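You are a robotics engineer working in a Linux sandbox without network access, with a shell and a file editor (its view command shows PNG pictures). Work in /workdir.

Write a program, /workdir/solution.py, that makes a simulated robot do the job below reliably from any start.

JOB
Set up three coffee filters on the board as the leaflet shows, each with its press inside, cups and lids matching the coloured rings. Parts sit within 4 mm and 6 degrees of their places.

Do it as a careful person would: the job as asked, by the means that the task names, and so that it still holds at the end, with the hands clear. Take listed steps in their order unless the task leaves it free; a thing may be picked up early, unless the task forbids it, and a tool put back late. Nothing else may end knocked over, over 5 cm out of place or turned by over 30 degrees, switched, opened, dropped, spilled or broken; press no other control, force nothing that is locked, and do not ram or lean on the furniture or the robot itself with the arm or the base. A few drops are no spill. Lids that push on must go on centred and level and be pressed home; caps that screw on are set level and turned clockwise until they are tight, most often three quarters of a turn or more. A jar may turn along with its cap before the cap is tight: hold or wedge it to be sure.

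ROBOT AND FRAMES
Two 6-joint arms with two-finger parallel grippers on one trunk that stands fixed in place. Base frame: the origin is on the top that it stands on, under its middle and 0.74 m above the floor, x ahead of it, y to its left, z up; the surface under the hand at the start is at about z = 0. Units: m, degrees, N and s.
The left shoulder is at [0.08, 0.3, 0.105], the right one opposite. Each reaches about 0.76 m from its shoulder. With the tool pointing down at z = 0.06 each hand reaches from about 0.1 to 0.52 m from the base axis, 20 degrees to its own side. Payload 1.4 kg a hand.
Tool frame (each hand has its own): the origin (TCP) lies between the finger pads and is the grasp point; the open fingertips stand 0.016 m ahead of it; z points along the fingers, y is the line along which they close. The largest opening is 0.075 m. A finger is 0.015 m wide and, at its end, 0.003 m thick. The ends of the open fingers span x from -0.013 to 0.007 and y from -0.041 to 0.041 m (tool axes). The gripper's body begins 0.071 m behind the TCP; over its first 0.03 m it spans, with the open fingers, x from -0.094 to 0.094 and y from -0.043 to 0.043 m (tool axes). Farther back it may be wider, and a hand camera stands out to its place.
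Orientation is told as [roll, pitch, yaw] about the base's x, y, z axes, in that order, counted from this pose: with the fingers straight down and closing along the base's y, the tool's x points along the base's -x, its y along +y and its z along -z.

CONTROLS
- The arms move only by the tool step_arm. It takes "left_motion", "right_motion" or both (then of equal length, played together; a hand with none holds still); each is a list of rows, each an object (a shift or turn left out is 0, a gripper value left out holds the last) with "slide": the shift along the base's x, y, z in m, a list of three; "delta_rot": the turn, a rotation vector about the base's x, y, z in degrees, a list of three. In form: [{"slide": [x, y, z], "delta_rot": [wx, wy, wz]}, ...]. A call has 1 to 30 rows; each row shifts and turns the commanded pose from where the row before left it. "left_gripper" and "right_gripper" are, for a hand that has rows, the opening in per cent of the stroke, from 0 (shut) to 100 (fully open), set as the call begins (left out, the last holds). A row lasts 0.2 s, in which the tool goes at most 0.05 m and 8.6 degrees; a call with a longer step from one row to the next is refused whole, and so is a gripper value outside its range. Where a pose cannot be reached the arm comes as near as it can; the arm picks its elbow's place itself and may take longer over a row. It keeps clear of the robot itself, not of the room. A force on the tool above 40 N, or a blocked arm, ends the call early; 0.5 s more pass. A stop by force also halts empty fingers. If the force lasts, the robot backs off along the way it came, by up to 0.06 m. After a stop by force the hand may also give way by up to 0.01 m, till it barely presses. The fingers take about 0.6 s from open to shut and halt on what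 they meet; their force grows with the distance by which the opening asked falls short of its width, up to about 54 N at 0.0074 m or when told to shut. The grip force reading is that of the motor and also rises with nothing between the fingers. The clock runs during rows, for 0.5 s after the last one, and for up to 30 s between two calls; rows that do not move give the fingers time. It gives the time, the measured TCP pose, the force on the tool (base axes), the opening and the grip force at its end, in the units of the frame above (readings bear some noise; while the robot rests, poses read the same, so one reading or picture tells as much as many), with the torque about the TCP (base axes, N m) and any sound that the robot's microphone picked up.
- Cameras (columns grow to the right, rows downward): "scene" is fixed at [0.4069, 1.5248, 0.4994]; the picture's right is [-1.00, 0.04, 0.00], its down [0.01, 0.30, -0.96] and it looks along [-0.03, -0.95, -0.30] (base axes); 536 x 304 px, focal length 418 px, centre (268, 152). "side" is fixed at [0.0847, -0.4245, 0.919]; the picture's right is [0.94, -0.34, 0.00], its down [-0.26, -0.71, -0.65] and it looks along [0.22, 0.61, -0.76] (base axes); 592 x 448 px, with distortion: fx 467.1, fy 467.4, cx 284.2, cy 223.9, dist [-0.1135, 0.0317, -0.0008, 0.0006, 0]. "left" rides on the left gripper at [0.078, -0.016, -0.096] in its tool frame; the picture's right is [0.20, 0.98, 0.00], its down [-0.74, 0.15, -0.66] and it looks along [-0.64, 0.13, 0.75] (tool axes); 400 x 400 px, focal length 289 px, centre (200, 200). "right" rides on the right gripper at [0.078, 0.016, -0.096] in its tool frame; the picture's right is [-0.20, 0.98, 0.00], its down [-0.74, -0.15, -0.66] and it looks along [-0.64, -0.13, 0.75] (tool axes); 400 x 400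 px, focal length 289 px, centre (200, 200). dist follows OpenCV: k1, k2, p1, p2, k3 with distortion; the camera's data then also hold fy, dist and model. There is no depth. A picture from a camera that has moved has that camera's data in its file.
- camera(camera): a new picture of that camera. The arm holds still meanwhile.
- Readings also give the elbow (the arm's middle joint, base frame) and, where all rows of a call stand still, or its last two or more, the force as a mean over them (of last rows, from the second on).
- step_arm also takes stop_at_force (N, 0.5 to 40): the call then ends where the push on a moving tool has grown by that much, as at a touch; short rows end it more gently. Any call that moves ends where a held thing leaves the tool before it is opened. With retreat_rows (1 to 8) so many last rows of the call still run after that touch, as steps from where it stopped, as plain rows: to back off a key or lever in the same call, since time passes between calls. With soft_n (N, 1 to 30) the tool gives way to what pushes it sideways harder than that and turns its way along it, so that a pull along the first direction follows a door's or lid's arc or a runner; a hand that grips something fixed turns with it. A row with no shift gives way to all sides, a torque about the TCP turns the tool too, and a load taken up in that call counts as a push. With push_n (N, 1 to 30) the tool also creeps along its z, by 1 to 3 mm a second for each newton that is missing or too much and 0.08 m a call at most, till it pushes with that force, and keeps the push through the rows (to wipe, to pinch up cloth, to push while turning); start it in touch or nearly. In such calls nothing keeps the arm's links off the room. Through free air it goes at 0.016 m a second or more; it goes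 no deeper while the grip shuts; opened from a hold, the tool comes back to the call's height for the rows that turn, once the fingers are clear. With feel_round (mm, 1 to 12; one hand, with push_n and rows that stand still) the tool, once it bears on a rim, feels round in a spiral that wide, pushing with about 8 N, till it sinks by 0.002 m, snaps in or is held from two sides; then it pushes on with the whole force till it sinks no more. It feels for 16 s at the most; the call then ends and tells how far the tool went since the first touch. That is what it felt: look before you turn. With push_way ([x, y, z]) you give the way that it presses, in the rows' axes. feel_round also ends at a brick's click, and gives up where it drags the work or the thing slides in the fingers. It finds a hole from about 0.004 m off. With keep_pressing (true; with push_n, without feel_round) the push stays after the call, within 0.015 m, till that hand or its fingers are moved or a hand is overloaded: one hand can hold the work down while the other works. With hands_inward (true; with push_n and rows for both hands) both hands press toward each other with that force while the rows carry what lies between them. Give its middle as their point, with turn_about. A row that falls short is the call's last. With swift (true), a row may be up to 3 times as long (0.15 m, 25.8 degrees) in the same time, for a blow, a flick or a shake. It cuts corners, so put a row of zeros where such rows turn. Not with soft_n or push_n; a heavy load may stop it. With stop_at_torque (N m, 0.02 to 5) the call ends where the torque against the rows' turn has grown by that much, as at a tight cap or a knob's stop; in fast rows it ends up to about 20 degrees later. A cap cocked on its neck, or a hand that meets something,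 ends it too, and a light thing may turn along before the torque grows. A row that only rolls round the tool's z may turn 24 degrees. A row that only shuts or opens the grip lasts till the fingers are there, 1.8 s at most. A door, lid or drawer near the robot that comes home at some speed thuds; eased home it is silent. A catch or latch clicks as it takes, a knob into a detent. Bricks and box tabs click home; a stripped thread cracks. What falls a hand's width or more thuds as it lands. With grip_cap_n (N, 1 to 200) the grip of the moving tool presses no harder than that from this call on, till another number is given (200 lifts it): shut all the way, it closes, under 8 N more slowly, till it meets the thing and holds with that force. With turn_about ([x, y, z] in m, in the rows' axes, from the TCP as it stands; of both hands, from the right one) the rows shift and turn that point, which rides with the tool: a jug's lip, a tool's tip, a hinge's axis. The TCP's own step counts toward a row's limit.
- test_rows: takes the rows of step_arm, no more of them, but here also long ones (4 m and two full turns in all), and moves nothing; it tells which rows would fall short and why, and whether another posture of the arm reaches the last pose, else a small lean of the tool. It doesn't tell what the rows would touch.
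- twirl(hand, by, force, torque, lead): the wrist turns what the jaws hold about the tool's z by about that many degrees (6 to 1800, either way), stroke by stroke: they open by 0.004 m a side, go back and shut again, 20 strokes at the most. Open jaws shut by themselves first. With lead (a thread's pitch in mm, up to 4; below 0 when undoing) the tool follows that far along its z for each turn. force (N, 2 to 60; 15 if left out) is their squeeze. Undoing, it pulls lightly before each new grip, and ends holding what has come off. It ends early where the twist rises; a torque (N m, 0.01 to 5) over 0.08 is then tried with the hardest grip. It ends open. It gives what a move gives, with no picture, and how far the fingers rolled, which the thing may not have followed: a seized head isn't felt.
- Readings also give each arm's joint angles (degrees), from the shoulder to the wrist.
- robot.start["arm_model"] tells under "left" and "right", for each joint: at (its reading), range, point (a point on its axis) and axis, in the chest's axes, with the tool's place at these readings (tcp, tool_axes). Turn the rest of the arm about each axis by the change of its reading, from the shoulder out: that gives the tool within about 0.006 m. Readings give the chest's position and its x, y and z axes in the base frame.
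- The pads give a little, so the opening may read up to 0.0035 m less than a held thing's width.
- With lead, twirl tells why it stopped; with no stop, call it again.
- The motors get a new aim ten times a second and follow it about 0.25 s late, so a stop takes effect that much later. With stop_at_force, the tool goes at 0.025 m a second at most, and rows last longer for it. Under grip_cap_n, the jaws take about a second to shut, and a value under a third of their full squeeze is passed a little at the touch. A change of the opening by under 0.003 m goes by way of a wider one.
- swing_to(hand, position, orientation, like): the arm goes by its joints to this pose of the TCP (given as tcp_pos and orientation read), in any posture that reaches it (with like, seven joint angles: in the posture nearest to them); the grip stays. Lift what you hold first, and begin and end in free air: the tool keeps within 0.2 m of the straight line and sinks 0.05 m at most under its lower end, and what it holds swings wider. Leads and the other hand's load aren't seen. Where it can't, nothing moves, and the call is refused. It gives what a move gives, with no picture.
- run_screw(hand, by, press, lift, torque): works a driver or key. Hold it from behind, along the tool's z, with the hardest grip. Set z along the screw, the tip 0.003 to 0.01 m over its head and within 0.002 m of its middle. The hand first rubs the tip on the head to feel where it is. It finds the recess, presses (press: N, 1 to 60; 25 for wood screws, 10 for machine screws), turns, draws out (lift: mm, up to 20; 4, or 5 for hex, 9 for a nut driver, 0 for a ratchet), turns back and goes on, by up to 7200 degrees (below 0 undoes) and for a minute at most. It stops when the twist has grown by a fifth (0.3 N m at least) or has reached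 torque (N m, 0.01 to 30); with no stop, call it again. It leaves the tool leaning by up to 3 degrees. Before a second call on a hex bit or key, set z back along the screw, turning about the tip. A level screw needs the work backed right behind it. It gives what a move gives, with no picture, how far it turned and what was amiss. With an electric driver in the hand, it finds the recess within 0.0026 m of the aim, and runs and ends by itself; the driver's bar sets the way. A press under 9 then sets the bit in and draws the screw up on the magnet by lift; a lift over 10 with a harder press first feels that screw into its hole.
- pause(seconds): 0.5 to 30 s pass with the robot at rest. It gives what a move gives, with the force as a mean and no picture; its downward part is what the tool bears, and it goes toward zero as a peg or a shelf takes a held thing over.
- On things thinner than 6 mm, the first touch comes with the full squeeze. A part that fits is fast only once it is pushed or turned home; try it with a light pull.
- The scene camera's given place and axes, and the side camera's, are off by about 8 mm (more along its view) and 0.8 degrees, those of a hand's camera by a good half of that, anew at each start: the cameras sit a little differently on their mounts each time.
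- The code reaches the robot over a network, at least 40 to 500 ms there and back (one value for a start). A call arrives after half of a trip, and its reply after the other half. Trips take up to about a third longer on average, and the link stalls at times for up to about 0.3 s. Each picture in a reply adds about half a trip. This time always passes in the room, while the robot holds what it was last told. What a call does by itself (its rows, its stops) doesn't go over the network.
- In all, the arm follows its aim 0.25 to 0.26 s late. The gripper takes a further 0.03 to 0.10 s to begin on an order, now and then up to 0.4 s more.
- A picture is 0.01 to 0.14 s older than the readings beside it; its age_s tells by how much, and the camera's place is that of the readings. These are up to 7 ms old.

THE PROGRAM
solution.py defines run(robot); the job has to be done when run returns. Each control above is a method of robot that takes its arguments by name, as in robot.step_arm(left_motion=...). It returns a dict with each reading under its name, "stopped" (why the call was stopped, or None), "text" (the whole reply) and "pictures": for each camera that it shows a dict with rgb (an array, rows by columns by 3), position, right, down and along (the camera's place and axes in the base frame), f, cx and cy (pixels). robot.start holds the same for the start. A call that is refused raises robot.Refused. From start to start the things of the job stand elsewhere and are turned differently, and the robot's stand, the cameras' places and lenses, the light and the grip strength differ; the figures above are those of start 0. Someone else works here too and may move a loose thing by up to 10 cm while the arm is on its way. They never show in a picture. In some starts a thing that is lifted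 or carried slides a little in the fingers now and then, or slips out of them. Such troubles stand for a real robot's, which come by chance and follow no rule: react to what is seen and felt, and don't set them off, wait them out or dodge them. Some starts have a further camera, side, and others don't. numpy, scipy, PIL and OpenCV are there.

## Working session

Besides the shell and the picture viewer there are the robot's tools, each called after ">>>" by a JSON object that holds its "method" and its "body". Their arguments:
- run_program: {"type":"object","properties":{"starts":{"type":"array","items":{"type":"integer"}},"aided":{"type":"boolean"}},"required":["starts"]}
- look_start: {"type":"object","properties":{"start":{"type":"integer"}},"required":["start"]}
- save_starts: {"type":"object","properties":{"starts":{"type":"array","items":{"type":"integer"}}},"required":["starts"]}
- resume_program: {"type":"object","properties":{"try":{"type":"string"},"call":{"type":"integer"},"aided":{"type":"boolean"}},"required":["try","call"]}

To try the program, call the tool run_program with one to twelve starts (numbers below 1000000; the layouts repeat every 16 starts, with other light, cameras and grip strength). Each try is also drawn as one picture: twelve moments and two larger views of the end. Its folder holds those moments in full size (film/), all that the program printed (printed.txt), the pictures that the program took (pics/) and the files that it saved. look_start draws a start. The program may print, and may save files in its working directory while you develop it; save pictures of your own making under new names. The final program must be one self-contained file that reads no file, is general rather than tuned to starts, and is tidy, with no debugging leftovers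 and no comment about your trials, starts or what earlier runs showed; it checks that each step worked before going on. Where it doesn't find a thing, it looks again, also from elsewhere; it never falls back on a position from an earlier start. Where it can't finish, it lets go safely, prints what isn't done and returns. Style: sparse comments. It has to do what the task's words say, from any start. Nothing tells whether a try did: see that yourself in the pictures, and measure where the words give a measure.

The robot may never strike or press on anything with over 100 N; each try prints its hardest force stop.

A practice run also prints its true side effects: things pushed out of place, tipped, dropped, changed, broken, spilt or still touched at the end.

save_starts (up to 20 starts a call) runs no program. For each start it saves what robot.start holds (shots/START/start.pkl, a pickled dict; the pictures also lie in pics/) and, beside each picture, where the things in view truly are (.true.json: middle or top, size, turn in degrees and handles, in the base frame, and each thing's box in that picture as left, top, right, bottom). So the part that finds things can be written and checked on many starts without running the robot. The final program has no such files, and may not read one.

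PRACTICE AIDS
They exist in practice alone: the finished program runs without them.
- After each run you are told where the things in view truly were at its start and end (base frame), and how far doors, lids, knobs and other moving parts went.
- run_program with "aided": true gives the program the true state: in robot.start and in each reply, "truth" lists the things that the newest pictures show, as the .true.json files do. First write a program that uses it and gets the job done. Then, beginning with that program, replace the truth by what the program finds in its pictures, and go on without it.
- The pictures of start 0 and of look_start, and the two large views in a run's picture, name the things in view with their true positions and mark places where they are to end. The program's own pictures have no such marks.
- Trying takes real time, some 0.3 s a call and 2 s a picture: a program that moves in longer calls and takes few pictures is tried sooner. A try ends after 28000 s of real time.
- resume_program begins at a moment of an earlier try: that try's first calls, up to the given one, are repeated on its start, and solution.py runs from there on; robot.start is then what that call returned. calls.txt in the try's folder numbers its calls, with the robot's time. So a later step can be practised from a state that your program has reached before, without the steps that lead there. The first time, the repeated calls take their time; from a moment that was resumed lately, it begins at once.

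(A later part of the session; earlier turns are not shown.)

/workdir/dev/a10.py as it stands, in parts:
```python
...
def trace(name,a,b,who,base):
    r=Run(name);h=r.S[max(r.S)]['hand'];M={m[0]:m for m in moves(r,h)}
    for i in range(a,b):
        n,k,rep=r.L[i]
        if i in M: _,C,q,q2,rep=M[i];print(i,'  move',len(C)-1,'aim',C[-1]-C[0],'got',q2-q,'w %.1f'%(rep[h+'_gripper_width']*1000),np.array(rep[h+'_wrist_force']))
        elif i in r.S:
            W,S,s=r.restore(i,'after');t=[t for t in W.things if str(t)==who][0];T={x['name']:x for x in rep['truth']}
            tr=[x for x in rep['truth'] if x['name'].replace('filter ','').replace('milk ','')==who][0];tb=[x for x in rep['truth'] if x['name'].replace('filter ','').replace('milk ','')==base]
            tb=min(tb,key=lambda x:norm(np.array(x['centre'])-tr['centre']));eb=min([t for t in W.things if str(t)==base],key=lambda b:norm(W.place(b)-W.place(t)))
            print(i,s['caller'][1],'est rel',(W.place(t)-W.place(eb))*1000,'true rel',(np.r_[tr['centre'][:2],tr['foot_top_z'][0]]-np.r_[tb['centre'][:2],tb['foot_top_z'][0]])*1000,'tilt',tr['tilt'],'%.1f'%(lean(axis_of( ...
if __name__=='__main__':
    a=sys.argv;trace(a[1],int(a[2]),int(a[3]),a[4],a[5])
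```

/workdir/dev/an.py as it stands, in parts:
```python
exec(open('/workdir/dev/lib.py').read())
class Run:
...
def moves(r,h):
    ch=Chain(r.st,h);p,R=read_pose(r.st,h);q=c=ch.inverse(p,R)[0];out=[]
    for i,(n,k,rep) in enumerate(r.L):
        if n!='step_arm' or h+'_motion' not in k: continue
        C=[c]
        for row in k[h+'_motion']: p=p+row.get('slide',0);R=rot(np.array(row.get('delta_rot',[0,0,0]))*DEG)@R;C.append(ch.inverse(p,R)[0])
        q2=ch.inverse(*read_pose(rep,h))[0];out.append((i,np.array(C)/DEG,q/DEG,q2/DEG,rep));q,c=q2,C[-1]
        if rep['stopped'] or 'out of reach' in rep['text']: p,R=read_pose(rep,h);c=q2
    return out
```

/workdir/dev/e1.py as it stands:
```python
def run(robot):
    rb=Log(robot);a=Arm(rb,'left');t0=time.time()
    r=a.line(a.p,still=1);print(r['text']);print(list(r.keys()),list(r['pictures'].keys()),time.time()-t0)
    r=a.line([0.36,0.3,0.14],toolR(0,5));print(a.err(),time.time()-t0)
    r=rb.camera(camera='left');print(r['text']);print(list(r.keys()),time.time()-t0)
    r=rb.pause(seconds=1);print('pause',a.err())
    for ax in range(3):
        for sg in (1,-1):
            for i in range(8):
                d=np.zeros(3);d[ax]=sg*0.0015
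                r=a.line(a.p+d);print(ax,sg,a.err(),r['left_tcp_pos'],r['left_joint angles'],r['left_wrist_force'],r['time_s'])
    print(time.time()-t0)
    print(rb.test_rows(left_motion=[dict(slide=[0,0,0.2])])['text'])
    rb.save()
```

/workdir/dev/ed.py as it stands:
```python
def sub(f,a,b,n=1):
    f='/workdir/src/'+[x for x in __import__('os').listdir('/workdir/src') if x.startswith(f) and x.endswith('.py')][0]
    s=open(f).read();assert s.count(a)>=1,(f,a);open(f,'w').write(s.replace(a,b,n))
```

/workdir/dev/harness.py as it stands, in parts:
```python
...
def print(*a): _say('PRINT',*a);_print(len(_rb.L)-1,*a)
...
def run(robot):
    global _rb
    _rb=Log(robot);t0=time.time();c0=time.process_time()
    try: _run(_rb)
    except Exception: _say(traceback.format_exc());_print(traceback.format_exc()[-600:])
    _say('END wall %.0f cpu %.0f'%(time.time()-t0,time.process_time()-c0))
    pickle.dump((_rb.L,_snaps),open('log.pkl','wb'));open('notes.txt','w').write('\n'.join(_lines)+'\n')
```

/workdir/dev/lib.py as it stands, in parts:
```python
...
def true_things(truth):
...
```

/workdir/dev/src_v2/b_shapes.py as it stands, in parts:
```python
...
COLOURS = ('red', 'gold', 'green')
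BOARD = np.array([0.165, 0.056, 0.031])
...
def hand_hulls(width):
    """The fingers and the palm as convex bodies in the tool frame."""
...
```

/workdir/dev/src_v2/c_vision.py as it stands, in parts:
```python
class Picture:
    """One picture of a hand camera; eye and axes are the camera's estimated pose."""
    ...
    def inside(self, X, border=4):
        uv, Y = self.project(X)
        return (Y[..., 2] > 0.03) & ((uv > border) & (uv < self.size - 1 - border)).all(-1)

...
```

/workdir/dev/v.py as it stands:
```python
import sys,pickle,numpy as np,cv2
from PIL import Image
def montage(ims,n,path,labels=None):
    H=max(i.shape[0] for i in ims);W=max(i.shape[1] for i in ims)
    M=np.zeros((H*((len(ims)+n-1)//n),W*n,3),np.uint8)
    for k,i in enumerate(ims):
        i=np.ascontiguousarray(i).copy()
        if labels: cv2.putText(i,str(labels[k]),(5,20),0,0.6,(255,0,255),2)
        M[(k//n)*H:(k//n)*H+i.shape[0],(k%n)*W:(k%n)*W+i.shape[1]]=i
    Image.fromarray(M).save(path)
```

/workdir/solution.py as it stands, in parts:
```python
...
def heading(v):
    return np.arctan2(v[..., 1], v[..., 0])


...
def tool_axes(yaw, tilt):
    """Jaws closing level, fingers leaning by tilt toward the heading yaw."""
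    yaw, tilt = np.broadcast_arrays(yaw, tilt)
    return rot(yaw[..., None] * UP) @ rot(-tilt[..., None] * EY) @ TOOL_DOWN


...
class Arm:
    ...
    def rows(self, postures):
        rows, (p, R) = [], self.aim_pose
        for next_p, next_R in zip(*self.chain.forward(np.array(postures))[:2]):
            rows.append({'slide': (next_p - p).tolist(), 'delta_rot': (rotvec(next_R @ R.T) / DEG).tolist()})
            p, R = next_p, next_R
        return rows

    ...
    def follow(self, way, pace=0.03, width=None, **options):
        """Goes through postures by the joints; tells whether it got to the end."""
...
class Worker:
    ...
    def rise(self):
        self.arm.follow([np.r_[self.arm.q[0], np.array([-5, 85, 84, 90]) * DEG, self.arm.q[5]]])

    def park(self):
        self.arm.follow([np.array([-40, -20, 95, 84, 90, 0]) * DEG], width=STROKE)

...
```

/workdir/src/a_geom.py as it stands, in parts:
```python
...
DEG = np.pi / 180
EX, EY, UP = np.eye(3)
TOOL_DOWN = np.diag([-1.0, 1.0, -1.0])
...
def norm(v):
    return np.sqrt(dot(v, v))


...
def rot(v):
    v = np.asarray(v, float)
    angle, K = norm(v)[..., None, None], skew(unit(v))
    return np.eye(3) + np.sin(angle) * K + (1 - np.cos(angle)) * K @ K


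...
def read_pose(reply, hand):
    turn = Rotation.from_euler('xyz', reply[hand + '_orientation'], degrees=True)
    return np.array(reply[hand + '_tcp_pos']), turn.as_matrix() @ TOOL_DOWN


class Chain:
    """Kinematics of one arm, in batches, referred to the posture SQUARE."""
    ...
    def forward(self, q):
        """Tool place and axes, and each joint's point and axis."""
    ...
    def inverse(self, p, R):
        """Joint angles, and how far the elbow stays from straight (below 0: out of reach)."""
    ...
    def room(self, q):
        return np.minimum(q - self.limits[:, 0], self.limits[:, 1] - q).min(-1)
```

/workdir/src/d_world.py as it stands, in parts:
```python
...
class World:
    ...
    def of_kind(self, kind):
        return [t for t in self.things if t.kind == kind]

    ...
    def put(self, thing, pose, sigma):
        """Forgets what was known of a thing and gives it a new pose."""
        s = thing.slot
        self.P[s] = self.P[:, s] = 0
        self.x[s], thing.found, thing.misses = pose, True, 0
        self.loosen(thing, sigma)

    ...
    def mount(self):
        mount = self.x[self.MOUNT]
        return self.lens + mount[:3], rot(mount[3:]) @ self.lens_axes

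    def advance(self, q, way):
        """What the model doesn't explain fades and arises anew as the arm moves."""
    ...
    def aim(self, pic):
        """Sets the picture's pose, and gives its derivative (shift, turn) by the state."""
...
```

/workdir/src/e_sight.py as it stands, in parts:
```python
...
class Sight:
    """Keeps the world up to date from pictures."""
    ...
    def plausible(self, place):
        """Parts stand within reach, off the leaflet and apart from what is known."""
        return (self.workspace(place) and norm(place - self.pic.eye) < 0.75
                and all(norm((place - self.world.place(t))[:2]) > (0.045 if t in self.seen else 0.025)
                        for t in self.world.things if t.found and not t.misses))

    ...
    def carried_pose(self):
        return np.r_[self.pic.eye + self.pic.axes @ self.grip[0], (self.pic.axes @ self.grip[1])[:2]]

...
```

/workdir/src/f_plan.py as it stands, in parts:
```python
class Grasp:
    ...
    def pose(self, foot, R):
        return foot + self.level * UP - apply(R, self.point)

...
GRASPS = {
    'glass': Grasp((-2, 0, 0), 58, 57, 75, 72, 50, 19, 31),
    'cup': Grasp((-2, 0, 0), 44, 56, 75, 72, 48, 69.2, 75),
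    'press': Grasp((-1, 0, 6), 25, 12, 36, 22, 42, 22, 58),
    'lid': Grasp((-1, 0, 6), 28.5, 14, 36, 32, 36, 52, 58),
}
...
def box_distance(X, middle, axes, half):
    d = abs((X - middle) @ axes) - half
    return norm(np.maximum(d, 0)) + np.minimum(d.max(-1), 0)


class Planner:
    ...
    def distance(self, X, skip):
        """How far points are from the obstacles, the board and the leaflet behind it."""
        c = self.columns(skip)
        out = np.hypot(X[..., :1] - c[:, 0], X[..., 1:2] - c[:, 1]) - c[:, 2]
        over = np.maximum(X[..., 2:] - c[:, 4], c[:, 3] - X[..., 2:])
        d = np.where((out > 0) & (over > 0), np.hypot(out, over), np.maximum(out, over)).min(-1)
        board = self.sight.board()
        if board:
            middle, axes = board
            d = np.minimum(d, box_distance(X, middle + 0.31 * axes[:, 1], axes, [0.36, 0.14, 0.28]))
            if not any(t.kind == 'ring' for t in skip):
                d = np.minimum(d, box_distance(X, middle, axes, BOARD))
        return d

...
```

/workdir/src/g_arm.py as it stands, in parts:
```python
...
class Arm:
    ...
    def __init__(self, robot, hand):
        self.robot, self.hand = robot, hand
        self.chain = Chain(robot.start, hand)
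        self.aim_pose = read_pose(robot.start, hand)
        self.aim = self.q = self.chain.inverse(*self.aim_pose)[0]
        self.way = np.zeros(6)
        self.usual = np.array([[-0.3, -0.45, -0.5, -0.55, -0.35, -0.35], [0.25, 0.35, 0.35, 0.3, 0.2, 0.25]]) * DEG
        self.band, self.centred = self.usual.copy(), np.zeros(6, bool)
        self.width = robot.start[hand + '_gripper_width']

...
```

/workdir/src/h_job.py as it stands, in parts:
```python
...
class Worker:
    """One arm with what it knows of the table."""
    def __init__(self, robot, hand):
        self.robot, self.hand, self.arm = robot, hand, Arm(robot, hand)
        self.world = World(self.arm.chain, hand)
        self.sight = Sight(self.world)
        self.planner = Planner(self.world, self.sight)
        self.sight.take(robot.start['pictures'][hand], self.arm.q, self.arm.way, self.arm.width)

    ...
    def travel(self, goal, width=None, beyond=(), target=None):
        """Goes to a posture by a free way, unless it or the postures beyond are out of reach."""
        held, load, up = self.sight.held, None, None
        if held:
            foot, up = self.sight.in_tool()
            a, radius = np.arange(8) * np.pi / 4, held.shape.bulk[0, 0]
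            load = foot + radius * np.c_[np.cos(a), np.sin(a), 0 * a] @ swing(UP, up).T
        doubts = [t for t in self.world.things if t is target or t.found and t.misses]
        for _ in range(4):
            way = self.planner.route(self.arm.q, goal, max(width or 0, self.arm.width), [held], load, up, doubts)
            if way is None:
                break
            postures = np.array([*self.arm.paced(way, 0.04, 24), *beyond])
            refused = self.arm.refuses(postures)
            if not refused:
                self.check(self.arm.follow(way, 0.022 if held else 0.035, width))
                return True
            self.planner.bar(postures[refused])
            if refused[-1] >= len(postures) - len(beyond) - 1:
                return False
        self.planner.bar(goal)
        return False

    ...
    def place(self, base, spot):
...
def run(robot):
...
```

>>> {"method": "run_program", "body": {"starts": [2,4,6,8,9,10,12,15], "aided": true}}

```text
start 2: the program ran to its end; ended at 50 s after 15 calls; force stops 0; side effects: none; picture: runs/010_start2/film.png
truly, at the start (base frame, m): milk glass middle [0.345, 0.504, 0.038], turned -164.0 degrees; red filter cup middle [0.073, 0.067, 0.029], turned -137.0 degrees; filter press middle [0.305, 0.351, 0.014], turned -143.0 degrees; red filter lid middle [0.181, 0.229, 0.014], turned -121.0 degrees; milk glass middle [0.256, 0.006, 0.038], turned -138.0 degrees; gold filter cup middle [0.542, 0.495, 0.029], turned -117.0 degrees; filter press middle [0.288, 0.27, 0.014], turned -137.0 degrees; gold filter lid middle [0.106, 0.175, 0.014], turned -140.0 degrees; milk glass middle [0.556, 0.359, 0.038], turned -142.0 degrees; green filter cup middle [0.143, -0.065, 0.029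], turned -139.0 degrees; filter press middle [0.382, 0.378, 0.014], turned -121.0 degrees; green filter lid middle [0.441, 0.435, 0.014], turned -142.0 degrees; coffee board middle [0.385, 0.209, 0.016], turned -135.0 degrees; condensed milk tin middle [0.364, -0.421, 0.043], turned -117.0 degrees; roast coffee tin middle [0.293, -0.491, 0.043], turned -113.0 degrees; leaflet middle [0.566, -0.049, 0.133], turned -136.0 degrees
truly, at the end (base frame, m): milk glass middle [0.345, 0.504, 0.038], turned -164.0 degrees; red filter cup middle [0.073, 0.067, 0.029], turned -137.0 degrees; filter press middle [0.305, 0.351, 0.014], turned -143.0 degrees; red filter lid middle [0.181, 0.229, 0.014], turned -121.0 degrees; milk glass middle [0.256, 0.006, 0.038], turned -138.0 degrees; gold filter cup middle [0.542, 0.495, 0.029], turned -117.0 degrees; filter press middle [0.288, 0.27, 0.014], turned -137.0 degrees; gold filter lid middle [0.106, 0.175, 0.014], turned -140.0 degrees; milk glass middle [0.556, 0.359, 0.038], turned -142.0 degrees; green filter cup middle [0.143, -0.065, 0.029], turned -139.0 degrees; filter press middle [0.382, 0.378, 0.014], turned -121.0 degrees; green filter lid middle [0.441, 0.435, 0.014], turned -142.0 degrees; roast coffee tin middle [0.293, -0.491, 0.043], turned -113.0 degrees; condensed milk tin middle [0.364, -0.421, 0.043], turned -117.0 degrees; peppercorn tin middle [0.032, -0.753, 0.043], turned -157.0 degrees
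1, 6), width, skip, load).reshape(q.shape[:2])
          ~~~~~~~~~~~~~~^^^^^^^^^^^^^^^^^^^^^^^^^^^^^^^^^^^^^
  File "solution.py", line 942, in clearance
    gap = np.minimum(self.distance(X, skip), X[..., 2]) - np.r_[balls[:, 3], [0.045] * 5]
                     ~~~~~~~~~~~~~^^^^^^^^^
  File "solution.py", line 931, in distance
    if not any(t.kind == 'ring' for t in skip):
           ~~~^^^^^^^^^^^^^^^^^^^^^^^^^^^^^^^^
  File "solution.py", line 931, in <genexpr>
    if not any(t.kind == 'ring' for t in skip):
               ^^^^^^
AttributeError: 'NoneType' object has no attribute 'kind'

start 4: the program ran to its end; ended at 45 s after 15 calls; force stops 0; side effects: none; picture: runs/010_start4/film.png
truly, at the start (base frame, m): milk glass middle [0.478, 0.529, 0.038], turned -141.0 degrees; red filter cup middle [0.052, 0.148, 0.029], turned -116.0 degrees; filter press middle [0.319, 0.335, 0.014], turned -138.0 degrees; red filter lid middle [0.206, 0.22, 0.014], turned -114.0 degrees; milk glass middle [0.226, 0.018, 0.038], turned -129.0 degrees; gold filter cup middle [0.713, 0.384, 0.029], turned -169.0 degrees; filter press middle [0.295, 0.261, 0.014], turned -130.0 degrees; gold filter lid middle [0.113, 0.111, 0.014], turned -125.0 degrees; milk glass middle [0.572, 0.232, 0.038], turned -115.0 degrees; green filter cup middle [0.295, -0.057, 0.029], turned -131.0 degrees; filter press middle [0.395, 0.372, 0.014], turned -125.0 degrees; green filter lid middle [0.345, 0.447, 0.014], turned -121.0 degrees; coffee board middle [0.385, 0.209, 0.016], turned -135.0 degrees; condensed milk tin middle [0.364, -0.421, 0.043], turned -117.0 degrees; leaflet middle [0.663, -0.006, 0.133], turned -137.0 degrees
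truly, at the end (base frame, m): milk glass middle [0.478, 0.529, 0.038], turned -141.0 degrees; red filter cup middle [0.052, 0.148, 0.029], turned -116.0 degrees; filter press middle [0.319, 0.335, 0.014], turned -138.0 degrees; red filter lid middle [0.206, 0.22, 0.014], turned -114.0 degrees; milk glass middle [0.226, 0.018, 0.038], turned -129.0 degrees; gold filter cup middle [0.713, 0.384, 0.029], turned -169.0 degrees; filter press middle [0.295, 0.261, 0.014], turned -130.0 degrees; gold filter lid middle [0.113, 0.111, 0.014], turned -125.0 degrees; milk glass middle [0.572, 0.232, 0.038], turned -115.0 degrees; green filter cup middle [0.295, -0.057, 0.029], turned -131.0 degrees; filter press middle [0.395, 0.372, 0.014], turned -125.0 degrees; green filter lid middle [0.345, 0.447, 0.014], turned -121.0 degrees; roast coffee tin middle [0.293, -0.491, 0.043], turned -113.0 degrees; condensed milk tin middle [0.364, -0.421, 0.043], turned -117.0 degrees; peppercorn tin middle [0.032, -0.753, 0.043], turned -157.0 degrees
1, 6), width, skip, load).reshape(q.shape[:2])
          ~~~~~~~~~~~~~~^^^^^^^^^^^^^^^^^^^^^^^^^^^^^^^^^^^^^
  File "solution.py", line 942, in clearance
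    gap = np.minimum(self.distance(X, skip), X[..., 2]) - np.r_[balls[:, 3], [0.045] * 5]
                     ~~~~~~~~~~~~~^^^^^^^^^
  File "solution.py", line 931, in distance
    if not any(t.kind == 'ring' for t in skip):
           ~~~^^^^^^^^^^^^^^^^^^^^^^^^^^^^^^^^
  File "solution.py", line 931, in <genexpr>
    if not any(t.kind == 'ring' for t in skip):
               ^^^^^^
AttributeError: 'NoneType' object has no attribute 'kind'

start 6: the program ran to its end; ended at 66 s after 23 calls; force stops 0; side effects: none; picture: runs/010_start6/film.png
truly, at the start (base frame, m): milk glass middle [0.112, -0.048, 0.038], turned -47.0 degrees; red filter cup middle [0.611, -0.51, 0.029], turned -38.0 degrees; filter press middle [0.322, -0.225, 0.014], turned -48.0 degrees; red filter lid middle [0.431, -0.361, 0.014], turned -39.0 degrees; milk glass middle [0.63, -0.3, 0.038], turned -41.0 degrees; gold filter cup middle [0.144, 0.061, 0.029], turned -26.0 degrees; filter press middle [0.362, -0.284, 0.014], turned -59.0 degrees; gold filter lid middle [0.316, -0.425, 0.014], turned -71.0 degrees; milk glass middle [0.238, -0.024, 0.038], turned -43.0 degrees; green filter cup middle [0.702, -0.442, 0.029], turned -20.0 degrees; filter press middle [0.256, -0.268, 0.014], turned -52.0 degrees; green filter lid middle [0.168, -0.207, 0.014], turned -14.0 degrees; coffee board middle [0.428, -0.18, 0.016], turned -45.0 degrees; leaflet middle [0.59, 0.04, 0.133], turned -27.0 degrees
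truly, at the end (base frame, m): milk glass middle [0.112, -0.048, 0.038], turned -47.0 degrees; red filter cup middle [0.611, -0.51, 0.029], turned -38.0 degrees; filter press middle [0.322, -0.225, 0.014], turned -48.0 degrees; red filter lid middle [0.431, -0.361, 0.014], turned -39.0 degrees; milk glass middle [0.63, -0.3, 0.038], turned -41.0 degrees; gold filter cup middle [0.144, 0.061, 0.029], turned -26.0 degrees; filter press middle [0.362, -0.284, 0.014], turned -59.0 degrees; gold filter lid middle [0.316, -0.425, 0.014], turned -71.0 degrees; milk glass middle [0.238, -0.024, 0.038], turned -43.0 degrees; green filter cup middle [0.702, -0.442, 0.029], turned -20.0 degrees; filter press middle [0.256, -0.268, 0.014], turned -52.0 degrees; green filter lid middle [0.168, -0.207, 0.014], turned -14.0 degrees; coffee board middle [0.428, -0.18, 0.016], turned -45.0 degrees; lamp oil bottle middle [0.074, 0.781, 0.103], turned -23.0 degrees
1, 6), width, skip, load).reshape(q.shape[:2])
          ~~~~~~~~~~~~~~^^^^^^^^^^^^^^^^^^^^^^^^^^^^^^^^^^^^^
  File "solution.py", line 942, in clearance
    gap = np.minimum(self.distance(X, skip), X[..., 2]) - np.r_[balls[:, 3], [0.045] * 5]
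                     ~~~~~~~~~~~~~^^^^^^^^^
  File "solution.py", line 931, in distance
    if not any(t.kind == 'ring' for t in skip):
           ~~~^^^^^^^^^^^^^^^^^^^^^^^^^^^^^^^^
  File "solution.py", line 931, in <genexpr>
    if not any(t.kind == 'ring' for t in skip):
               ^^^^^^
AttributeError: 'NoneType' object has no attribute 'kind'

start 8: the program ran to its end; ended at 44 s after 15 calls; force stops 0; side effects: none; picture: runs/010_start8/film.png
truly, at the start (base frame, m): milk glass middle [0.474, 0.548, 0.038], turned -143.0 degrees; red filter cup middle [0.03, 0.148, 0.029], turned -117.0 degrees; filter press middle [0.349, 0.325, 0.014], turned -129.0 degrees; red filter lid middle [0.192, 0.23, 0.014], turned -132.0 degrees; milk glass middle [0.246, 0.043, 0.038], turned -142.0 degrees; gold filter cup middle [0.704, 0.417, 0.029], turned -121.0 degrees; filter press middle [0.262, 0.303, 0.014], turned -159.0 degrees; gold filter lid middle [0.183, 0.095, 0.014], turned -131.0 degrees; milk glass middle [0.524, 0.382, 0.038], turned -140.0 degrees; green filter cup middle [0.177, -0.052, 0.029], turned -116.0 degrees; filter press middle [0.383, 0.399, 0.014], turned -138.0 degrees; green filter lid middle [0.463, 0.447, 0.014], turned -137.0 degrees; coffee board middle [0.385, 0.209, 0.016], turned -135.0 degrees; condensed milk tin middle [0.364, -0.421, 0.043], turned -117.0 degrees; roast coffee tin middle [0.293, -0.491, 0.043], turned -113.0 degrees; leaflet middle [0.584, 0.044, 0.133], turned -128.0 degrees
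truly, at the end (base frame, m): milk glass middle [0.474, 0.548, 0.038], turned -143.0 degrees; red filter cup middle [0.03, 0.148, 0.029], turned -117.0 degrees; filter press middle [0.349, 0.325, 0.014], turned -129.0 degrees; red filter lid middle [0.192, 0.23, 0.014], turned -132.0 degrees; milk glass middle [0.246, 0.043, 0.038], turned -142.0 degrees; gold filter cup middle [0.704, 0.417, 0.029], turned -121.0 degrees; filter press middle [0.262, 0.303, 0.014], turned -159.0 degrees; gold filter lid middle [0.183, 0.095, 0.014], turned -131.0 degrees; milk glass middle [0.524, 0.382, 0.038], turned -140.0 degrees; green filter cup middle [0.177, -0.052, 0.029], turned -116.0 degrees; filter press middle [0.383, 0.399, 0.014], turned -138.0 degrees; green filter lid middle [0.463, 0.447, 0.014], turned -137.0 degrees; roast coffee tin middle [0.293, -0.491, 0.043], turned -113.0 degrees; condensed milk tin middle [0.364, -0.421, 0.043], turned -117.0 degrees; peppercorn tin middle [0.032, -0.753, 0.043], turned -157.0 degrees
1, 6), width, skip, load).reshape(q.shape[:2])
          ~~~~~~~~~~~~~~^^^^^^^^^^^^^^^^^^^^^^^^^^^^^^^^^^^^^
  File "solution.py", line 942, in clearance
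    gap = np.minimum(self.distance(X, skip), X[..., 2]) - np.r_[balls[:, 3], [0.045] * 5]
                     ~~~~~~~~~~~~~^^^^^^^^^
  File "solution.py", line 931, in distance
    if not any(t.kind == 'ring' for t in skip):
           ~~~^^^^^^^^^^^^^^^^^^^^^^^^^^^^^^^^
  File "solution.py", line 931, in <genexpr>
    if not any(t.kind == 'ring' for t in skip):
               ^^^^^^
AttributeError: 'NoneType' object has no attribute 'kind'

start 9: the program ran to its end; ended at 61 s after 20 calls; force stops 0; side effects: none; picture: runs/010_start9/film.png
truly, at the start (base frame, m): milk glass middle [0.104, -0.165, 0.038], turned -58.0 degrees; red filter cup middle [0.52, -0.53, 0.029], turned -34.0 degrees; filter press middle [0.318, -0.252, 0.014], turned -48.0 degrees; red filter lid middle [0.297, -0.351, 0.014], turned -22.0 degrees; milk glass middle [0.618, -0.324, 0.038], turned -55.0 degrees; gold filter cup middle [0.156, 0.051, 0.029], turned -42.0 degrees; filter press middle [0.38, -0.299, 0.014], turned -51.0 degrees; gold filter lid middle [0.422, -0.469, 0.014], turned -72.0 degrees; milk glass middle [0.281, 0.009, 0.038], turned -30.0 degrees; green filter cup middle [0.698, -0.424, 0.029], turned -62.0 degrees; filter press middle [0.259, -0.196, 0.014], turned -58.0 degrees; green filter lid middle [0.183, -0.094, 0.014], turned -79.0 degrees; leaflet middle [0.572, 0.14, 0.133], turned -30.0 degrees
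truly, at the end (base frame, m): milk glass middle [0.104, -0.165, 0.038], turned -58.0 degrees; red filter cup middle [0.52, -0.53, 0.029], turned -34.0 degrees; filter press middle [0.318, -0.252, 0.014], turned -48.0 degrees; red filter lid middle [0.297, -0.351, 0.014], turned -22.0 degrees; milk glass middle [0.618, -0.324, 0.038], turned -55.0 degrees; gold filter cup middle [0.156, 0.051, 0.029], turned -42.0 degrees; filter press middle [0.38, -0.299, 0.014], turned -51.0 degrees; gold filter lid middle [0.422, -0.469, 0.014], turned -72.0 degrees; milk glass middle [0.281, 0.009, 0.038], turned -30.0 degrees; green filter cup middle [0.698, -0.424, 0.029], turned -62.0 degrees; filter press middle [0.259, -0.196, 0.014], turned -58.0 degrees; green filter lid middle [0.183, -0.094, 0.014], turned -79.0 degrees; lamp oil bottle middle [0.074, 0.781, 0.103], turned -23.0 degrees
1, 6), width, skip, load).reshape(q.shape[:2])
          ~~~~~~~~~~~~~~^^^^^^^^^^^^^^^^^^^^^^^^^^^^^^^^^^^^^
  File "solution.py", line 942, in clearance
    gap = np.minimum(self.distance(X, skip), X[..., 2]) - np.r_[balls[:, 3], [0.045] * 5]
                     ~~~~~~~~~~~~~^^^^^^^^^
  File "solution.py", line 931, in distance
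    if not any(t.kind == 'ring' for t in skip):
           ~~~^^^^^^^^^^^^^^^^^^^^^^^^^^^^^^^^
  File "solution.py", line 931, in <genexpr>
    if not any(t.kind == 'ring' for t in skip):
               ^^^^^^
AttributeError: 'NoneType' object has no attribute 'kind'

start 10: the program ran to its end; ended at 59 s after 20 calls; force stops 0; side effects: none; picture: runs/010_start10/film.png
truly, at the start (base frame, m): milk glass middle [0.054, -0.095, 0.038], turned -41.0 degrees; red filter cup middle [0.435, -0.625, 0.029], turned -73.0 degrees; filter press middle [0.214, -0.347, 0.014], turned -34.0 degrees; red filter lid middle [0.273, -0.437, 0.014], turned -37.0 degrees; milk glass middle [0.572, -0.36, 0.038], turned -7.0 degrees; gold filter cup middle [0.13, 0.057, 0.029], turned -52.0 degrees; filter press middle [0.255, -0.291, 0.014], turned -46.0 degrees; gold filter lid middle [0.483, -0.457, 0.014], turned -58.0 degrees; milk glass middle [0.219, -0.062, 0.038], turned -24.0 degrees; green filter cup middle [0.563, -0.575, 0.029], turned -52.0 degrees; filter press middle [0.17, -0.25, 0.014], turned -39.0 degrees; green filter lid middle [0.151, -0.145, 0.014], turned -30.0 degrees; leaflet middle [0.572, 0.031, 0.133], turned -44.0 degrees; coffee board middle [0.357, -0.251, 0.016], turned -45.0 degrees
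truly, at the end (base frame, m): milk glass middle [0.054, -0.095, 0.038], turned -41.0 degrees; red filter cup middle [0.435, -0.625, 0.029], turned -73.0 degrees; filter press middle [0.214, -0.347, 0.014], turned -34.0 degrees; red filter lid middle [0.273, -0.437, 0.014], turned -37.0 degrees; milk glass middle [0.572, -0.36, 0.038], turned -7.0 degrees; gold filter cup middle [0.13, 0.057, 0.029], turned -52.0 degrees; filter press middle [0.255, -0.291, 0.014], turned -46.0 degrees; gold filter lid middle [0.483, -0.457, 0.014], turned -58.0 degrees; milk glass middle [0.219, -0.062, 0.038], turned -24.0 degrees; green filter cup middle [0.563, -0.575, 0.029], turned -52.0 degrees; filter press middle [0.17, -0.25, 0.014], turned -39.0 degrees; green filter lid middle [0.151, -0.145, 0.014], turned -30.0 degrees; lamp oil bottle middle [0.004, 0.711, 0.103], turned -23.0 degrees
1, 6), width, skip, load).reshape(q.shape[:2])
          ~~~~~~~~~~~~~~^^^^^^^^^^^^^^^^^^^^^^^^^^^^^^^^^^^^^
  File "solution.py", line 942, in clearance
    gap = np.minimum(self.distance(X, skip), X[..., 2]) - np.r_[balls[:, 3], [0.045] * 5]
                     ~~~~~~~~~~~~~^^^^^^^^^
  File "solution.py", line 931, in distance
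    if not any(t.kind == 'ring' for t in skip):
           ~~~^^^^^^^^^^^^^^^^^^^^^^^^^^^^^^^^
  File "solution.py", line 931, in <genexpr>
    if not any(t.kind == 'ring' for t in skip):
               ^^^^^^
AttributeError: 'NoneType' object has no attribute 'kind'

start 12: the program ran to its end; ended at 47 s after 15 calls; force stops 0; side effects: none; picture: runs/010_start12/film.png
truly, at the start (base frame, m): milk glass middle [0.523, 0.512, 0.038], turned -167.0 degrees; red filter cup middle [0.051, 0.142, 0.029], turned -117.0 degrees; filter press middle [0.353, 0.311, 0.014], turned -163.0 degrees; red filter lid middle [0.228, 0.179, 0.014], turned -132.0 degrees; milk glass middle [0.348, -0.066, 0.038], turned -97.0 degrees; gold filter cup middle [0.749, 0.373, 0.029], turned -136.0 degrees; filter press middle [0.315, 0.226, 0.014], turned -121.0 degrees; gold filter lid middle [0.194, 0.07, 0.014], turned -148.0 degrees; milk glass middle [0.621, 0.282, 0.038], turned -126.0 degrees; green filter cup middle [0.153, -0.038, 0.029], turned -100.0 degrees; filter press middle [0.428, 0.346, 0.014], turned -125.0 degrees; green filter lid middle [0.583, 0.397, 0.014], turned -121.0 degrees; coffee board middle [0.421, 0.173, 0.016], turned -135.0 degrees; condensed milk tin middle [0.4, -0.456, 0.043], turned -117.0 degrees; roast coffee tin middle [0.329, -0.527, 0.043], turned -113.0 degrees; leaflet middle [0.654, -0.133, 0.133], turned -134.0 degrees
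truly, at the end (base frame, m): milk glass middle [0.523, 0.512, 0.038], turned -167.0 degrees; red filter cup middle [0.051, 0.142, 0.029], turned -117.0 degrees; filter press middle [0.353, 0.311, 0.014], turned -163.0 degrees; red filter lid middle [0.228, 0.179, 0.014], turned -132.0 degrees; milk glass middle [0.348, -0.066, 0.038], turned -97.0 degrees; gold filter cup middle [0.749, 0.373, 0.029], turned -136.0 degrees; filter press middle [0.315, 0.226, 0.014], turned -121.0 degrees; gold filter lid middle [0.194, 0.07, 0.014], turned -148.0 degrees; milk glass middle [0.621, 0.282, 0.038], turned -126.0 degrees; green filter cup middle [0.153, -0.038, 0.029], turned -100.0 degrees; filter press middle [0.428, 0.346, 0.014], turned -125.0 degrees; green filter lid middle [0.583, 0.397, 0.014], turned -121.0 degrees; roast coffee tin middle [0.329, -0.527, 0.043], turned -113.0 degrees; condensed milk tin middle [0.4, -0.456, 0.043], turned -117.0 degrees; peppercorn tin middle [0.067, -0.788, 0.043], turned -157.0 degrees
1, 6), width, skip, load).reshape(q.shape[:2])
          ~~~~~~~~~~~~~~^^^^^^^^^^^^^^^^^^^^^^^^^^^^^^^^^^^^^
  File "solution.py", line 942, in clearance
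    gap = np.minimum(self.distance(X, skip), X[..., 2]) - np.r_[balls[:, 3], [0.045] * 5]
                     ~~~~~~~~~~~~~^^^^^^^^^
  File "solution.py", line 931, in distance
    if not any(t.kind == 'ring' for t in skip):
           ~~~^^^^^^^^^^^^^^^^^^^^^^^^^^^^^^^^
  File "solution.py", line 931, in <genexpr>
    if not any(t.kind == 'ring' for t in skip):
               ^^^^^^
AttributeError: 'NoneType' object has no attribute 'kind'

start 15: the program ran to its end; ended at 46 s after 15 calls; force stops 0; side effects: none; picture: runs/010_start15/film.png
truly, at the start (base frame, m): milk glass middle [0.497, 0.513, 0.038], turned -145.0 degrees; red filter cup middle [0.016, 0.174, 0.029], turned -139.0 degrees; filter press middle [0.316, 0.346, 0.014], turned -146.0 degrees; red filter lid middle [0.215, 0.19, 0.014], turned -131.0 degrees; milk glass middle [0.269, -0.005, 0.038], turned -158.0 degrees; gold filter cup middle [0.637, 0.32, 0.029], turned -108.0 degrees; filter press middle [0.249, 0.305, 0.014], turned -134.0 degrees; gold filter lid middle [0.141, 0.09, 0.014], turned -146.0 degrees; milk glass middle [0.536, 0.371, 0.038], turned -147.0 degrees; green filter cup middle [0.212, -0.126, 0.029], turned -132.0 degrees; filter press middle [0.378, 0.396, 0.014], turned -122.0 degrees; green filter lid middle [0.449, 0.442, 0.014], turned -142.0 degrees; coffee board middle [0.385, 0.209, 0.016], turned -135.0 degrees; condensed milk tin middle [0.364, -0.421, 0.043], turned -117.0 degrees; roast coffee tin middle [0.293, -0.491, 0.043], turned -113.0 degrees; leaflet middle [0.637, -0.002, 0.133], turned -148.0 degrees
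truly, at the end (base frame, m): milk glass middle [0.497, 0.513, 0.038], turned -145.0 degrees; red filter cup middle [0.016, 0.174, 0.029], turned -139.0 degrees; filter press middle [0.316, 0.346, 0.014], turned -146.0 degrees; red filter lid middle [0.215, 0.19, 0.014], turned -131.0 degrees; milk glass middle [0.269, -0.005, 0.038], turned -158.0 degrees; gold filter cup middle [0.637, 0.32, 0.029], turned -108.0 degrees; filter press middle [0.249, 0.305, 0.014], turned -134.0 degrees; gold filter lid middle [0.141, 0.09, 0.014], turned -146.0 degrees; milk glass middle [0.536, 0.371, 0.038], turned -147.0 degrees; green filter cup middle [0.212, -0.126, 0.029], turned -132.0 degrees; filter press middle [0.378, 0.396, 0.014], turned -122.0 degrees; green filter lid middle [0.449, 0.442, 0.014], turned -142.0 degrees; roast coffee tin middle [0.293, -0.491, 0.043], turned -113.0 degrees; condensed milk tin middle [0.364, -0.421, 0.043], turned -117.0 degrees; peppercorn tin middle [0.032, -0.753, 0.043], turned -157.0 degrees
1, 6), width, skip, load).reshape(q.shape[:2])
          ~~~~~~~~~~~~~~^^^^^^^^^^^^^^^^^^^^^^^^^^^^^^^^^^^^^
  File "solution.py", line 942, in clearance
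    gap = np.minimum(self.distance(X, skip), X[..., 2]) - np.r_[balls[:, 3], [0.045] * 5]
                     ~~~~~~~~~~~~~^^^^^^^^^
  File "solution.py", line 931, in distance
    if not any(t.kind == 'ring' for t in skip):
           ~~~^^^^^^^^^^^^^^^^^^^^^^^^^^^^^^^^
  File "solution.py", line 931, in <genexpr>
    if not any(t.kind == 'ring' for t in skip):
               ^^^^^^
AttributeError: 'NoneType' object has no attribute 'kind'
```

```bash
cd /workdir && python - <<'E'
exec(open('/workdir/dev/ed.py').read())
sub('f',"""            if not any(t.kind == 'ring' for t in skip):
                d = np.minimum(d, box_distance(X, middle, axes, BOARD))
""","""            d = np.minimum(d, box_distance(X, middle, axes, BOARD))
""")
E
grep -n "skip" src/f_plan.py | head -20
cat > dev/mock.py <<'E'
exec(open('/workdir/dev/lib.py').read())
import json,traceback
BOARDS={7:None,9:None}
def layout(s):
    T={}
    for f in glob.glob(f'/workdir/shots/{s}/pics/*.true.json')+glob.glob(f'/workdir/shots/{(s+16)%32}/pics/*.true.json'):
        for t in json.load(open(f))['things']: T[(t['name'],tuple(t['centre']))]=t
    return list(T.values())
class Mock:
    class Refused(Exception): pass
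    def __init__(s,n,seed=0,trouble=0):
        s.start=pickle.load(open(f'/workdir/shots/{n}/start.pkl','rb'));s.rng=np.random.default_rng(seed);s.trouble=trouble
        T=layout(n);s.things=[[k,c,p] for k,c,p in true_things(T)]
        rings=[t for t in s.things if t[0]=='ring'][:3];s.things=[t for t in s.things if t[0]!='ring']+rings
        s.ok=len(s.things)==15
        for t,c in zip(rings,COLOURS): t[1]=c
        s.ch={h:Chain(s.start,h) for h in('left','right')};s.cmd={h:read_pose(s.start,h) for h in s.ch};s.q={h:s.ch[h].inverse(*s.cmd[h])[0] for h in s.ch}
        s.w={h:0.075 for h in s.ch};s.held=None;s.calls=0;s.t=0;s.mingap=9
    def guard(s,h,q): return q[2]+0.42*q[3]>167*DEG or s.ch[h].room(q)<0
    def reply(s,text='',**k):
        r=dict(stopped=None,text=text,time_s=s.t,pictures=s.start['pictures'],**k)
        for h in s.ch:
            p,R=s.ch[h].forward(s.q[h])[:2];r[h+'_tcp_pos']=p;r[h+'_orientation']=Rotation.from_matrix(R@TOOL_DOWN).as_euler('xyz',degrees=True);r[h+'_gripper_width']=s.w[h];r[h+'_wrist_force']=[0,0,0]
        s.calls+=1;return r
    def camera(s,camera): return s.reply()
    def walk(s,k):
        h='left' if 'left_motion' in k else 'right';p,R=s.cmd[h];assert 0<len(k[h+'_motion'])<=30;out=[]
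        for row in k[h+'_motion']: p=p+row['slide'];R=rot(np.array(row['delta_rot'])*DEG)@R;out.append((p,R,s.ch[h].inverse(p,R)[0]))
        return h,out
    def test_rows(s,**k):
        h,o=s.walk(k);bad=[str(i+1) for i,x in enumerate(o) if s.guard(h,x[2])]
        return s.reply('hand would fall short: row '+', '.join(bad)+' (row' if bad else 'every row is in reach')
    def step_arm(s,**k):
        h,o=s.walk(k);s.t+=0.2*len(o)+0.8
        for row in k[h+'_motion']:
            if norm(np.array(row['slide']))>0.05 or norm(np.array(row['delta_rot']))>8.6: raise s.Refused('row too long')
        if h+'_gripper' in k:
            w=k[h+'_gripper']*0.00075;p,R=s.ch[h].forward(s.q[h])[:2]
            if s.held and w>0.005:
                s.held=None
            if not s.held:
                s.w[h]=w
                for t in s.things:
                    if t[0] in GRASPS and w==0 and norm(GRASPS[t[0]].pose(t[2],R)-p)<0.006: s.held=(t,(t[2]-p)@R,UP@R);s.w[h]=GRASPS[t[0]].width
        for p,R,q in o:
            if s.guard(h,q): s.cmd[h]=s.ch[h].forward(s.q[h])[:2];return s.reply('out of reach')
            s.cmd[h]=p,R;s.q[h]=np.clip(s.q[h],q-0.3*DEG,q+0.4*DEG)
            if s.held: p,R=s.ch[h].forward(s.q[h])[:2];s.held[0][2]=p+R@s.held[1]
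        if s.held and s.rng.random()<s.trouble*0.02 and len(o)>6:
            t=s.held[0];t[2]=s.free(t,t[2]);s.held=None;s.w[h]=0;print('  (slip)');return dict(s.reply(),stopped='left the tool')
        if not s.held and s.rng.random()<s.trouble*0.03:
            c=[t for t in s.things if t[0]!='ring' and t[2][2]<0.002]
            if c: t=c[s.rng.integers(len(c))];t[2]=s.free(t,t[2]);print('  (moved',t[0],t[1],')')
        return s.reply()
    def free(s,t,at):
        for i in range(2000):
            p=at*[1,1,0]+s.rng.uniform(-1,1,3)*[0.07,0.07,0]*(1+i/500)
            if all(norm((p-o[2])[:2])>0.09 for o in s.things if o is not t) and 0.15<min(norm(p-c.foot) for c in s.ch.values())<0.64 and norm(p)>0.11: return p
def patch(M):
    def vis(S,t): return S.pic.inside(t[2]+0.03*UP) and norm(t[2]-S.pic.eye)<0.7
    def track(S):
        W=S.world
        for th in W.things:
            if th.found and th is not S.held and S.pic.inside(W.place(th)+0.03*UP):
                c=[t for t in M.things if t[0]==th.kind and t[1]==th.colour and norm(t[2]-W.place(th))<0.01]
                if c: W.x[th.slot]=np.r_[c[0][2],0,0];th.hits+=1;th.misses=0;S.seen[th]=None
                else: th.misses+=1
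        if S.held: W.x[S.held.slot]=S.carried_pose()
    def discover(S,kinds):
        W=S.world
        for t in M.things:
            if vis(S,t) and t[2][2]<0.003 and S.plausible(t[2]):
                o=[x for x in W.of_kind(t[0]) if x.colour==t[1] and x not in S.seen and not x.base and (not x.found or x.misses)]
                if o: th=min(o,key=lambda x:norm(W.place(x)-t[2]) if x.found else 0.12);W.put(th,np.r_[t[2],0,0],W.STANDING);th.hits=1;S.seen[th]=None
    def grip(S):
        if M.held: lens,A=S.world.mount();S.grip=((M.held[1]-lens)@A,M.held[2]@A);S.seen[S.held]=None;S.world.x[S.held.slot]=S.carried_pose()
    pic=Picture(M.start['pictures']['left'])
    def take(S,data,q,way,width): S.pic,S.hulls,S.seen,S.log=pic,hand_hulls(width),{},[];S.world.advance(q,way);S.world.aim(pic)
    Sight.track,Sight.discover,Sight.watch_grip,Sight.take=track,discover,grip,take
if __name__=='__main__':
    for n in eval(sys.argv[1]):
        M=Mock(n,n,float(sys.argv[2]) if len(sys.argv)>2 else 0)
        if not M.ok: print(n,'incomplete',len(M.things));continue
        patch(M);t0=time.time()
        if len(sys.argv)>3: Worker.note=lambda s,*a:print(M.calls,*[(x*1000).round(1) if isinstance(x,np.ndarray) else x for x in a])
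        try: run(M)
        except Exception: print(traceback.format_exc()[-900:])
        print(n,'calls',M.calls,'t %.0f'%M.t,'cpu %.0f'%(time.time()-t0),flush=True)
E
python dev/mock.py [4] 0 v 2>&1 | cut -c1-150 | head -60
```

```text
61:    def columns(self, skip):
67:            if thing.found and thing not in skip:
72:    def distance(self, X, skip):
74:        c = self.columns(skip)
85:    def clearance(self, q, width, skip=(), load=None):
92:        gap = np.minimum(self.distance(X, skip), X[..., 2]) - np.r_[balls[:, 3], [0.045] * 5]
104:    def cost(self, poses, R, width, skip):
111:            gap[able] = np.min([self.clearance(each[able], width, skip) for each in q], 0)
175:    def stretch_costs(self, a, b, width, skip, load, up, doubts):
179:        gap = self.clearance(q.reshape(-1, 6), width, skip, load).reshape(q.shape[:2])
193:    def route(self, start, goal, width, skip, load, up, doubts):
195:        args = width, skip, load, up, doubts
201:            first, last = (self.vias(q, up, scatter, width, skip, load) for q in (start, goal))
216:    def vias(self, q, up, scatter, width, skip, load):
227:        return np.r_[q[None], vias[self.clearance(vias, width, skip, load) > 0.015][:18]] if len(vias) else q[None]
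20 grasp glass [-0.1 -0.1  0.1]
29 hover glass [ 0.2 -0.   0.1] True
30 sunk glass [-0.6  0.   8. ]
31 deep glass [0.  0.  1.1]
33 down glass [-0.3  0.  -0.5] True 0.2
36 left glass [-0.3  0.  -0.5] True 0.0
41 grasp glass [-0.  0.  0.]
50 hover glass [ 0.2  0.  -0. ] True
51 sunk glass [-0.8  0.1  8. ]
52 deep glass [-0.  -0.1  1. ]
54 down glass [-0.4  0.  -0.5] True 0.3
57 left glass [-0.4  0.  -0.5] True 0.0
62 grasp glass [-0.  0. -0.]
72 hover glass [ 0.2 -0.1 -0. ] True
73 sunk glass [-0.8  0.5  8. ]
74 deep glass [ 0.  -0.   1.1]
76 down glass [-0.4  0.2 -0.5] True 0.3
79 left glass [-0.4  0.2 -0.5] True 0.0
the red cup is out of reach
the red cup is out of reach
the red cup is out of reach
the red cup is out of reach
the red cup is out of reach
the red cup is out of reach
the red cup is out of reach
the red cup is out of reach
gave up on the cup of the red ring
Not done: cup on the red ring, cup on the gold ring, cup on the green ring, press on the red ring, press on the gold ring, press on the green ring, li
4 calls 322 t 128 cpu 237
```

```bash
cd /workdir && cat > dev/p_self2.py <<'E'

def run(robot):
    import pickle
    ws=[Worker(robot,h) for h in ('left','right')]
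    for w in ws: w.rise()
    out=[]
    cases={'left':[('cup',0.052,0.148),('cup',0.016,0.174),('lid',0.106,0.175),('cup',0.073,0.067)],'right':[('press',0.17,-0.25),('glass',0.104,-0.165),('glass',0.054,-0.095)]}
    for w,o in (ws,ws[::-1]):
        o.park();ch=w.arm.chain
        for kind,x,y in cases[w.hand]:
            g=GRASPS[kind];foot=np.array([x,y,0])
            w.arm.follow([np.array([10,-20,95,84,90,0])*DEG],width=g.opening)
            for turn in range(-105,106,15):
                for tilt in (-14,-6,2,10,18,28,40):
                    R=tool_axes(heading(foot-ch.foot)+turn*DEG,tilt*DEG);dz=np.r_[0.1,0.07,np.arange(0.048,-0.021,-0.004)]
                    q,s=ch.inverse(g.pose(foot,R)+dz[:,None]*UP,R);ok=np.minimum(ch.room(q),s)>0.5*DEG
                    if not ok[-6]: continue
                    q,dz=q[ok],dz[ok];q=np.r_[w.arm.q+np.linspace(0,1,8)[1:-1,None]*(q[0]-w.arm.q),q]
                    out.append((w.hand,kind,x,y,turn,tilt,np.r_[[0.2]*6,dz],q,robot.test_rows(**{w.hand+'_motion':w.arm.rows(q)})['text'],g.opening))
    pickle.dump((robot.start,out),open('self.pkl','wb'))
E
cat src/*.py dev/p_self2.py > solution.py && python -m py_compile solution.py && python - <<'E'
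exec(open('/workdir/dev/mock.py').read().split("if __name__")[0])
import os;os.chdir('/tmp');exec(open('/workdir/dev/p_self2.py').read());M=Mock(4);patch(M);run(M);print(M.calls)
E
```

```text
710
```

>>> {"method": "run_program", "body": {"starts": [4], "aided": true}}

```text
start 4: the program ran to its end; ended at 154 s after 710 calls; force stops 0; side effects: none; picture: runs/011_start4/film.png
truly, at the start (base frame, m): milk glass middle [0.478, 0.529, 0.038], turned -141.0 degrees; red filter cup middle [0.052, 0.148, 0.029], turned -116.0 degrees; filter press middle [0.319, 0.335, 0.014], turned -138.0 degrees; red filter lid middle [0.206, 0.22, 0.014], turned -114.0 degrees; milk glass middle [0.226, 0.018, 0.038], turned -129.0 degrees; gold filter cup middle [0.713, 0.384, 0.029], turned -169.0 degrees; filter press middle [0.295, 0.261, 0.014], turned -130.0 degrees; gold filter lid middle [0.113, 0.111, 0.014], turned -125.0 degrees; milk glass middle [0.572, 0.232, 0.038], turned -115.0 degrees; green filter cup middle [0.295, -0.057, 0.029], turned -131.0 degrees; filter press middle [0.395, 0.372, 0.014], turned -125.0 degrees; green filter lid middle [0.345, 0.447, 0.014], turned -121.0 degrees; coffee board middle [0.385, 0.209, 0.016], turned -135.0 degrees; condensed milk tin middle [0.364, -0.421, 0.043], turned -117.0 degrees; leaflet middle [0.663, -0.006, 0.133], turned -137.0 degrees
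truly, at the end (base frame, m): milk glass middle [0.478, 0.529, 0.038], turned -141.0 degrees; red filter cup middle [0.052, 0.148, 0.029], turned -116.0 degrees; filter press middle [0.319, 0.335, 0.014], turned -138.0 degrees; red filter lid middle [0.206, 0.22, 0.014], turned -114.0 degrees; milk glass middle [0.226, 0.018, 0.038], turned -129.0 degrees; gold filter cup middle [0.713, 0.384, 0.029], turned -169.0 degrees; filter press middle [0.295, 0.261, 0.014], turned -130.0 degrees; gold filter lid middle [0.113, 0.111, 0.014], turned -125.0 degrees; milk glass middle [0.572, 0.232, 0.038], turned -115.0 degrees; green filter cup middle [0.295, -0.057, 0.029], turned -131.0 degrees; filter press middle [0.395, 0.372, 0.014], turned -125.0 degrees; green filter lid middle [0.345, 0.447, 0.014], turned -121.0 degrees; condensed milk tin middle [0.364, -0.421, 0.043], turned -117.0 degrees; roast coffee tin middle [0.293, -0.491, 0.043], turned -113.0 degrees; coffee board middle [0.385, 0.209, 0.016], turned -135.0 degrees
```

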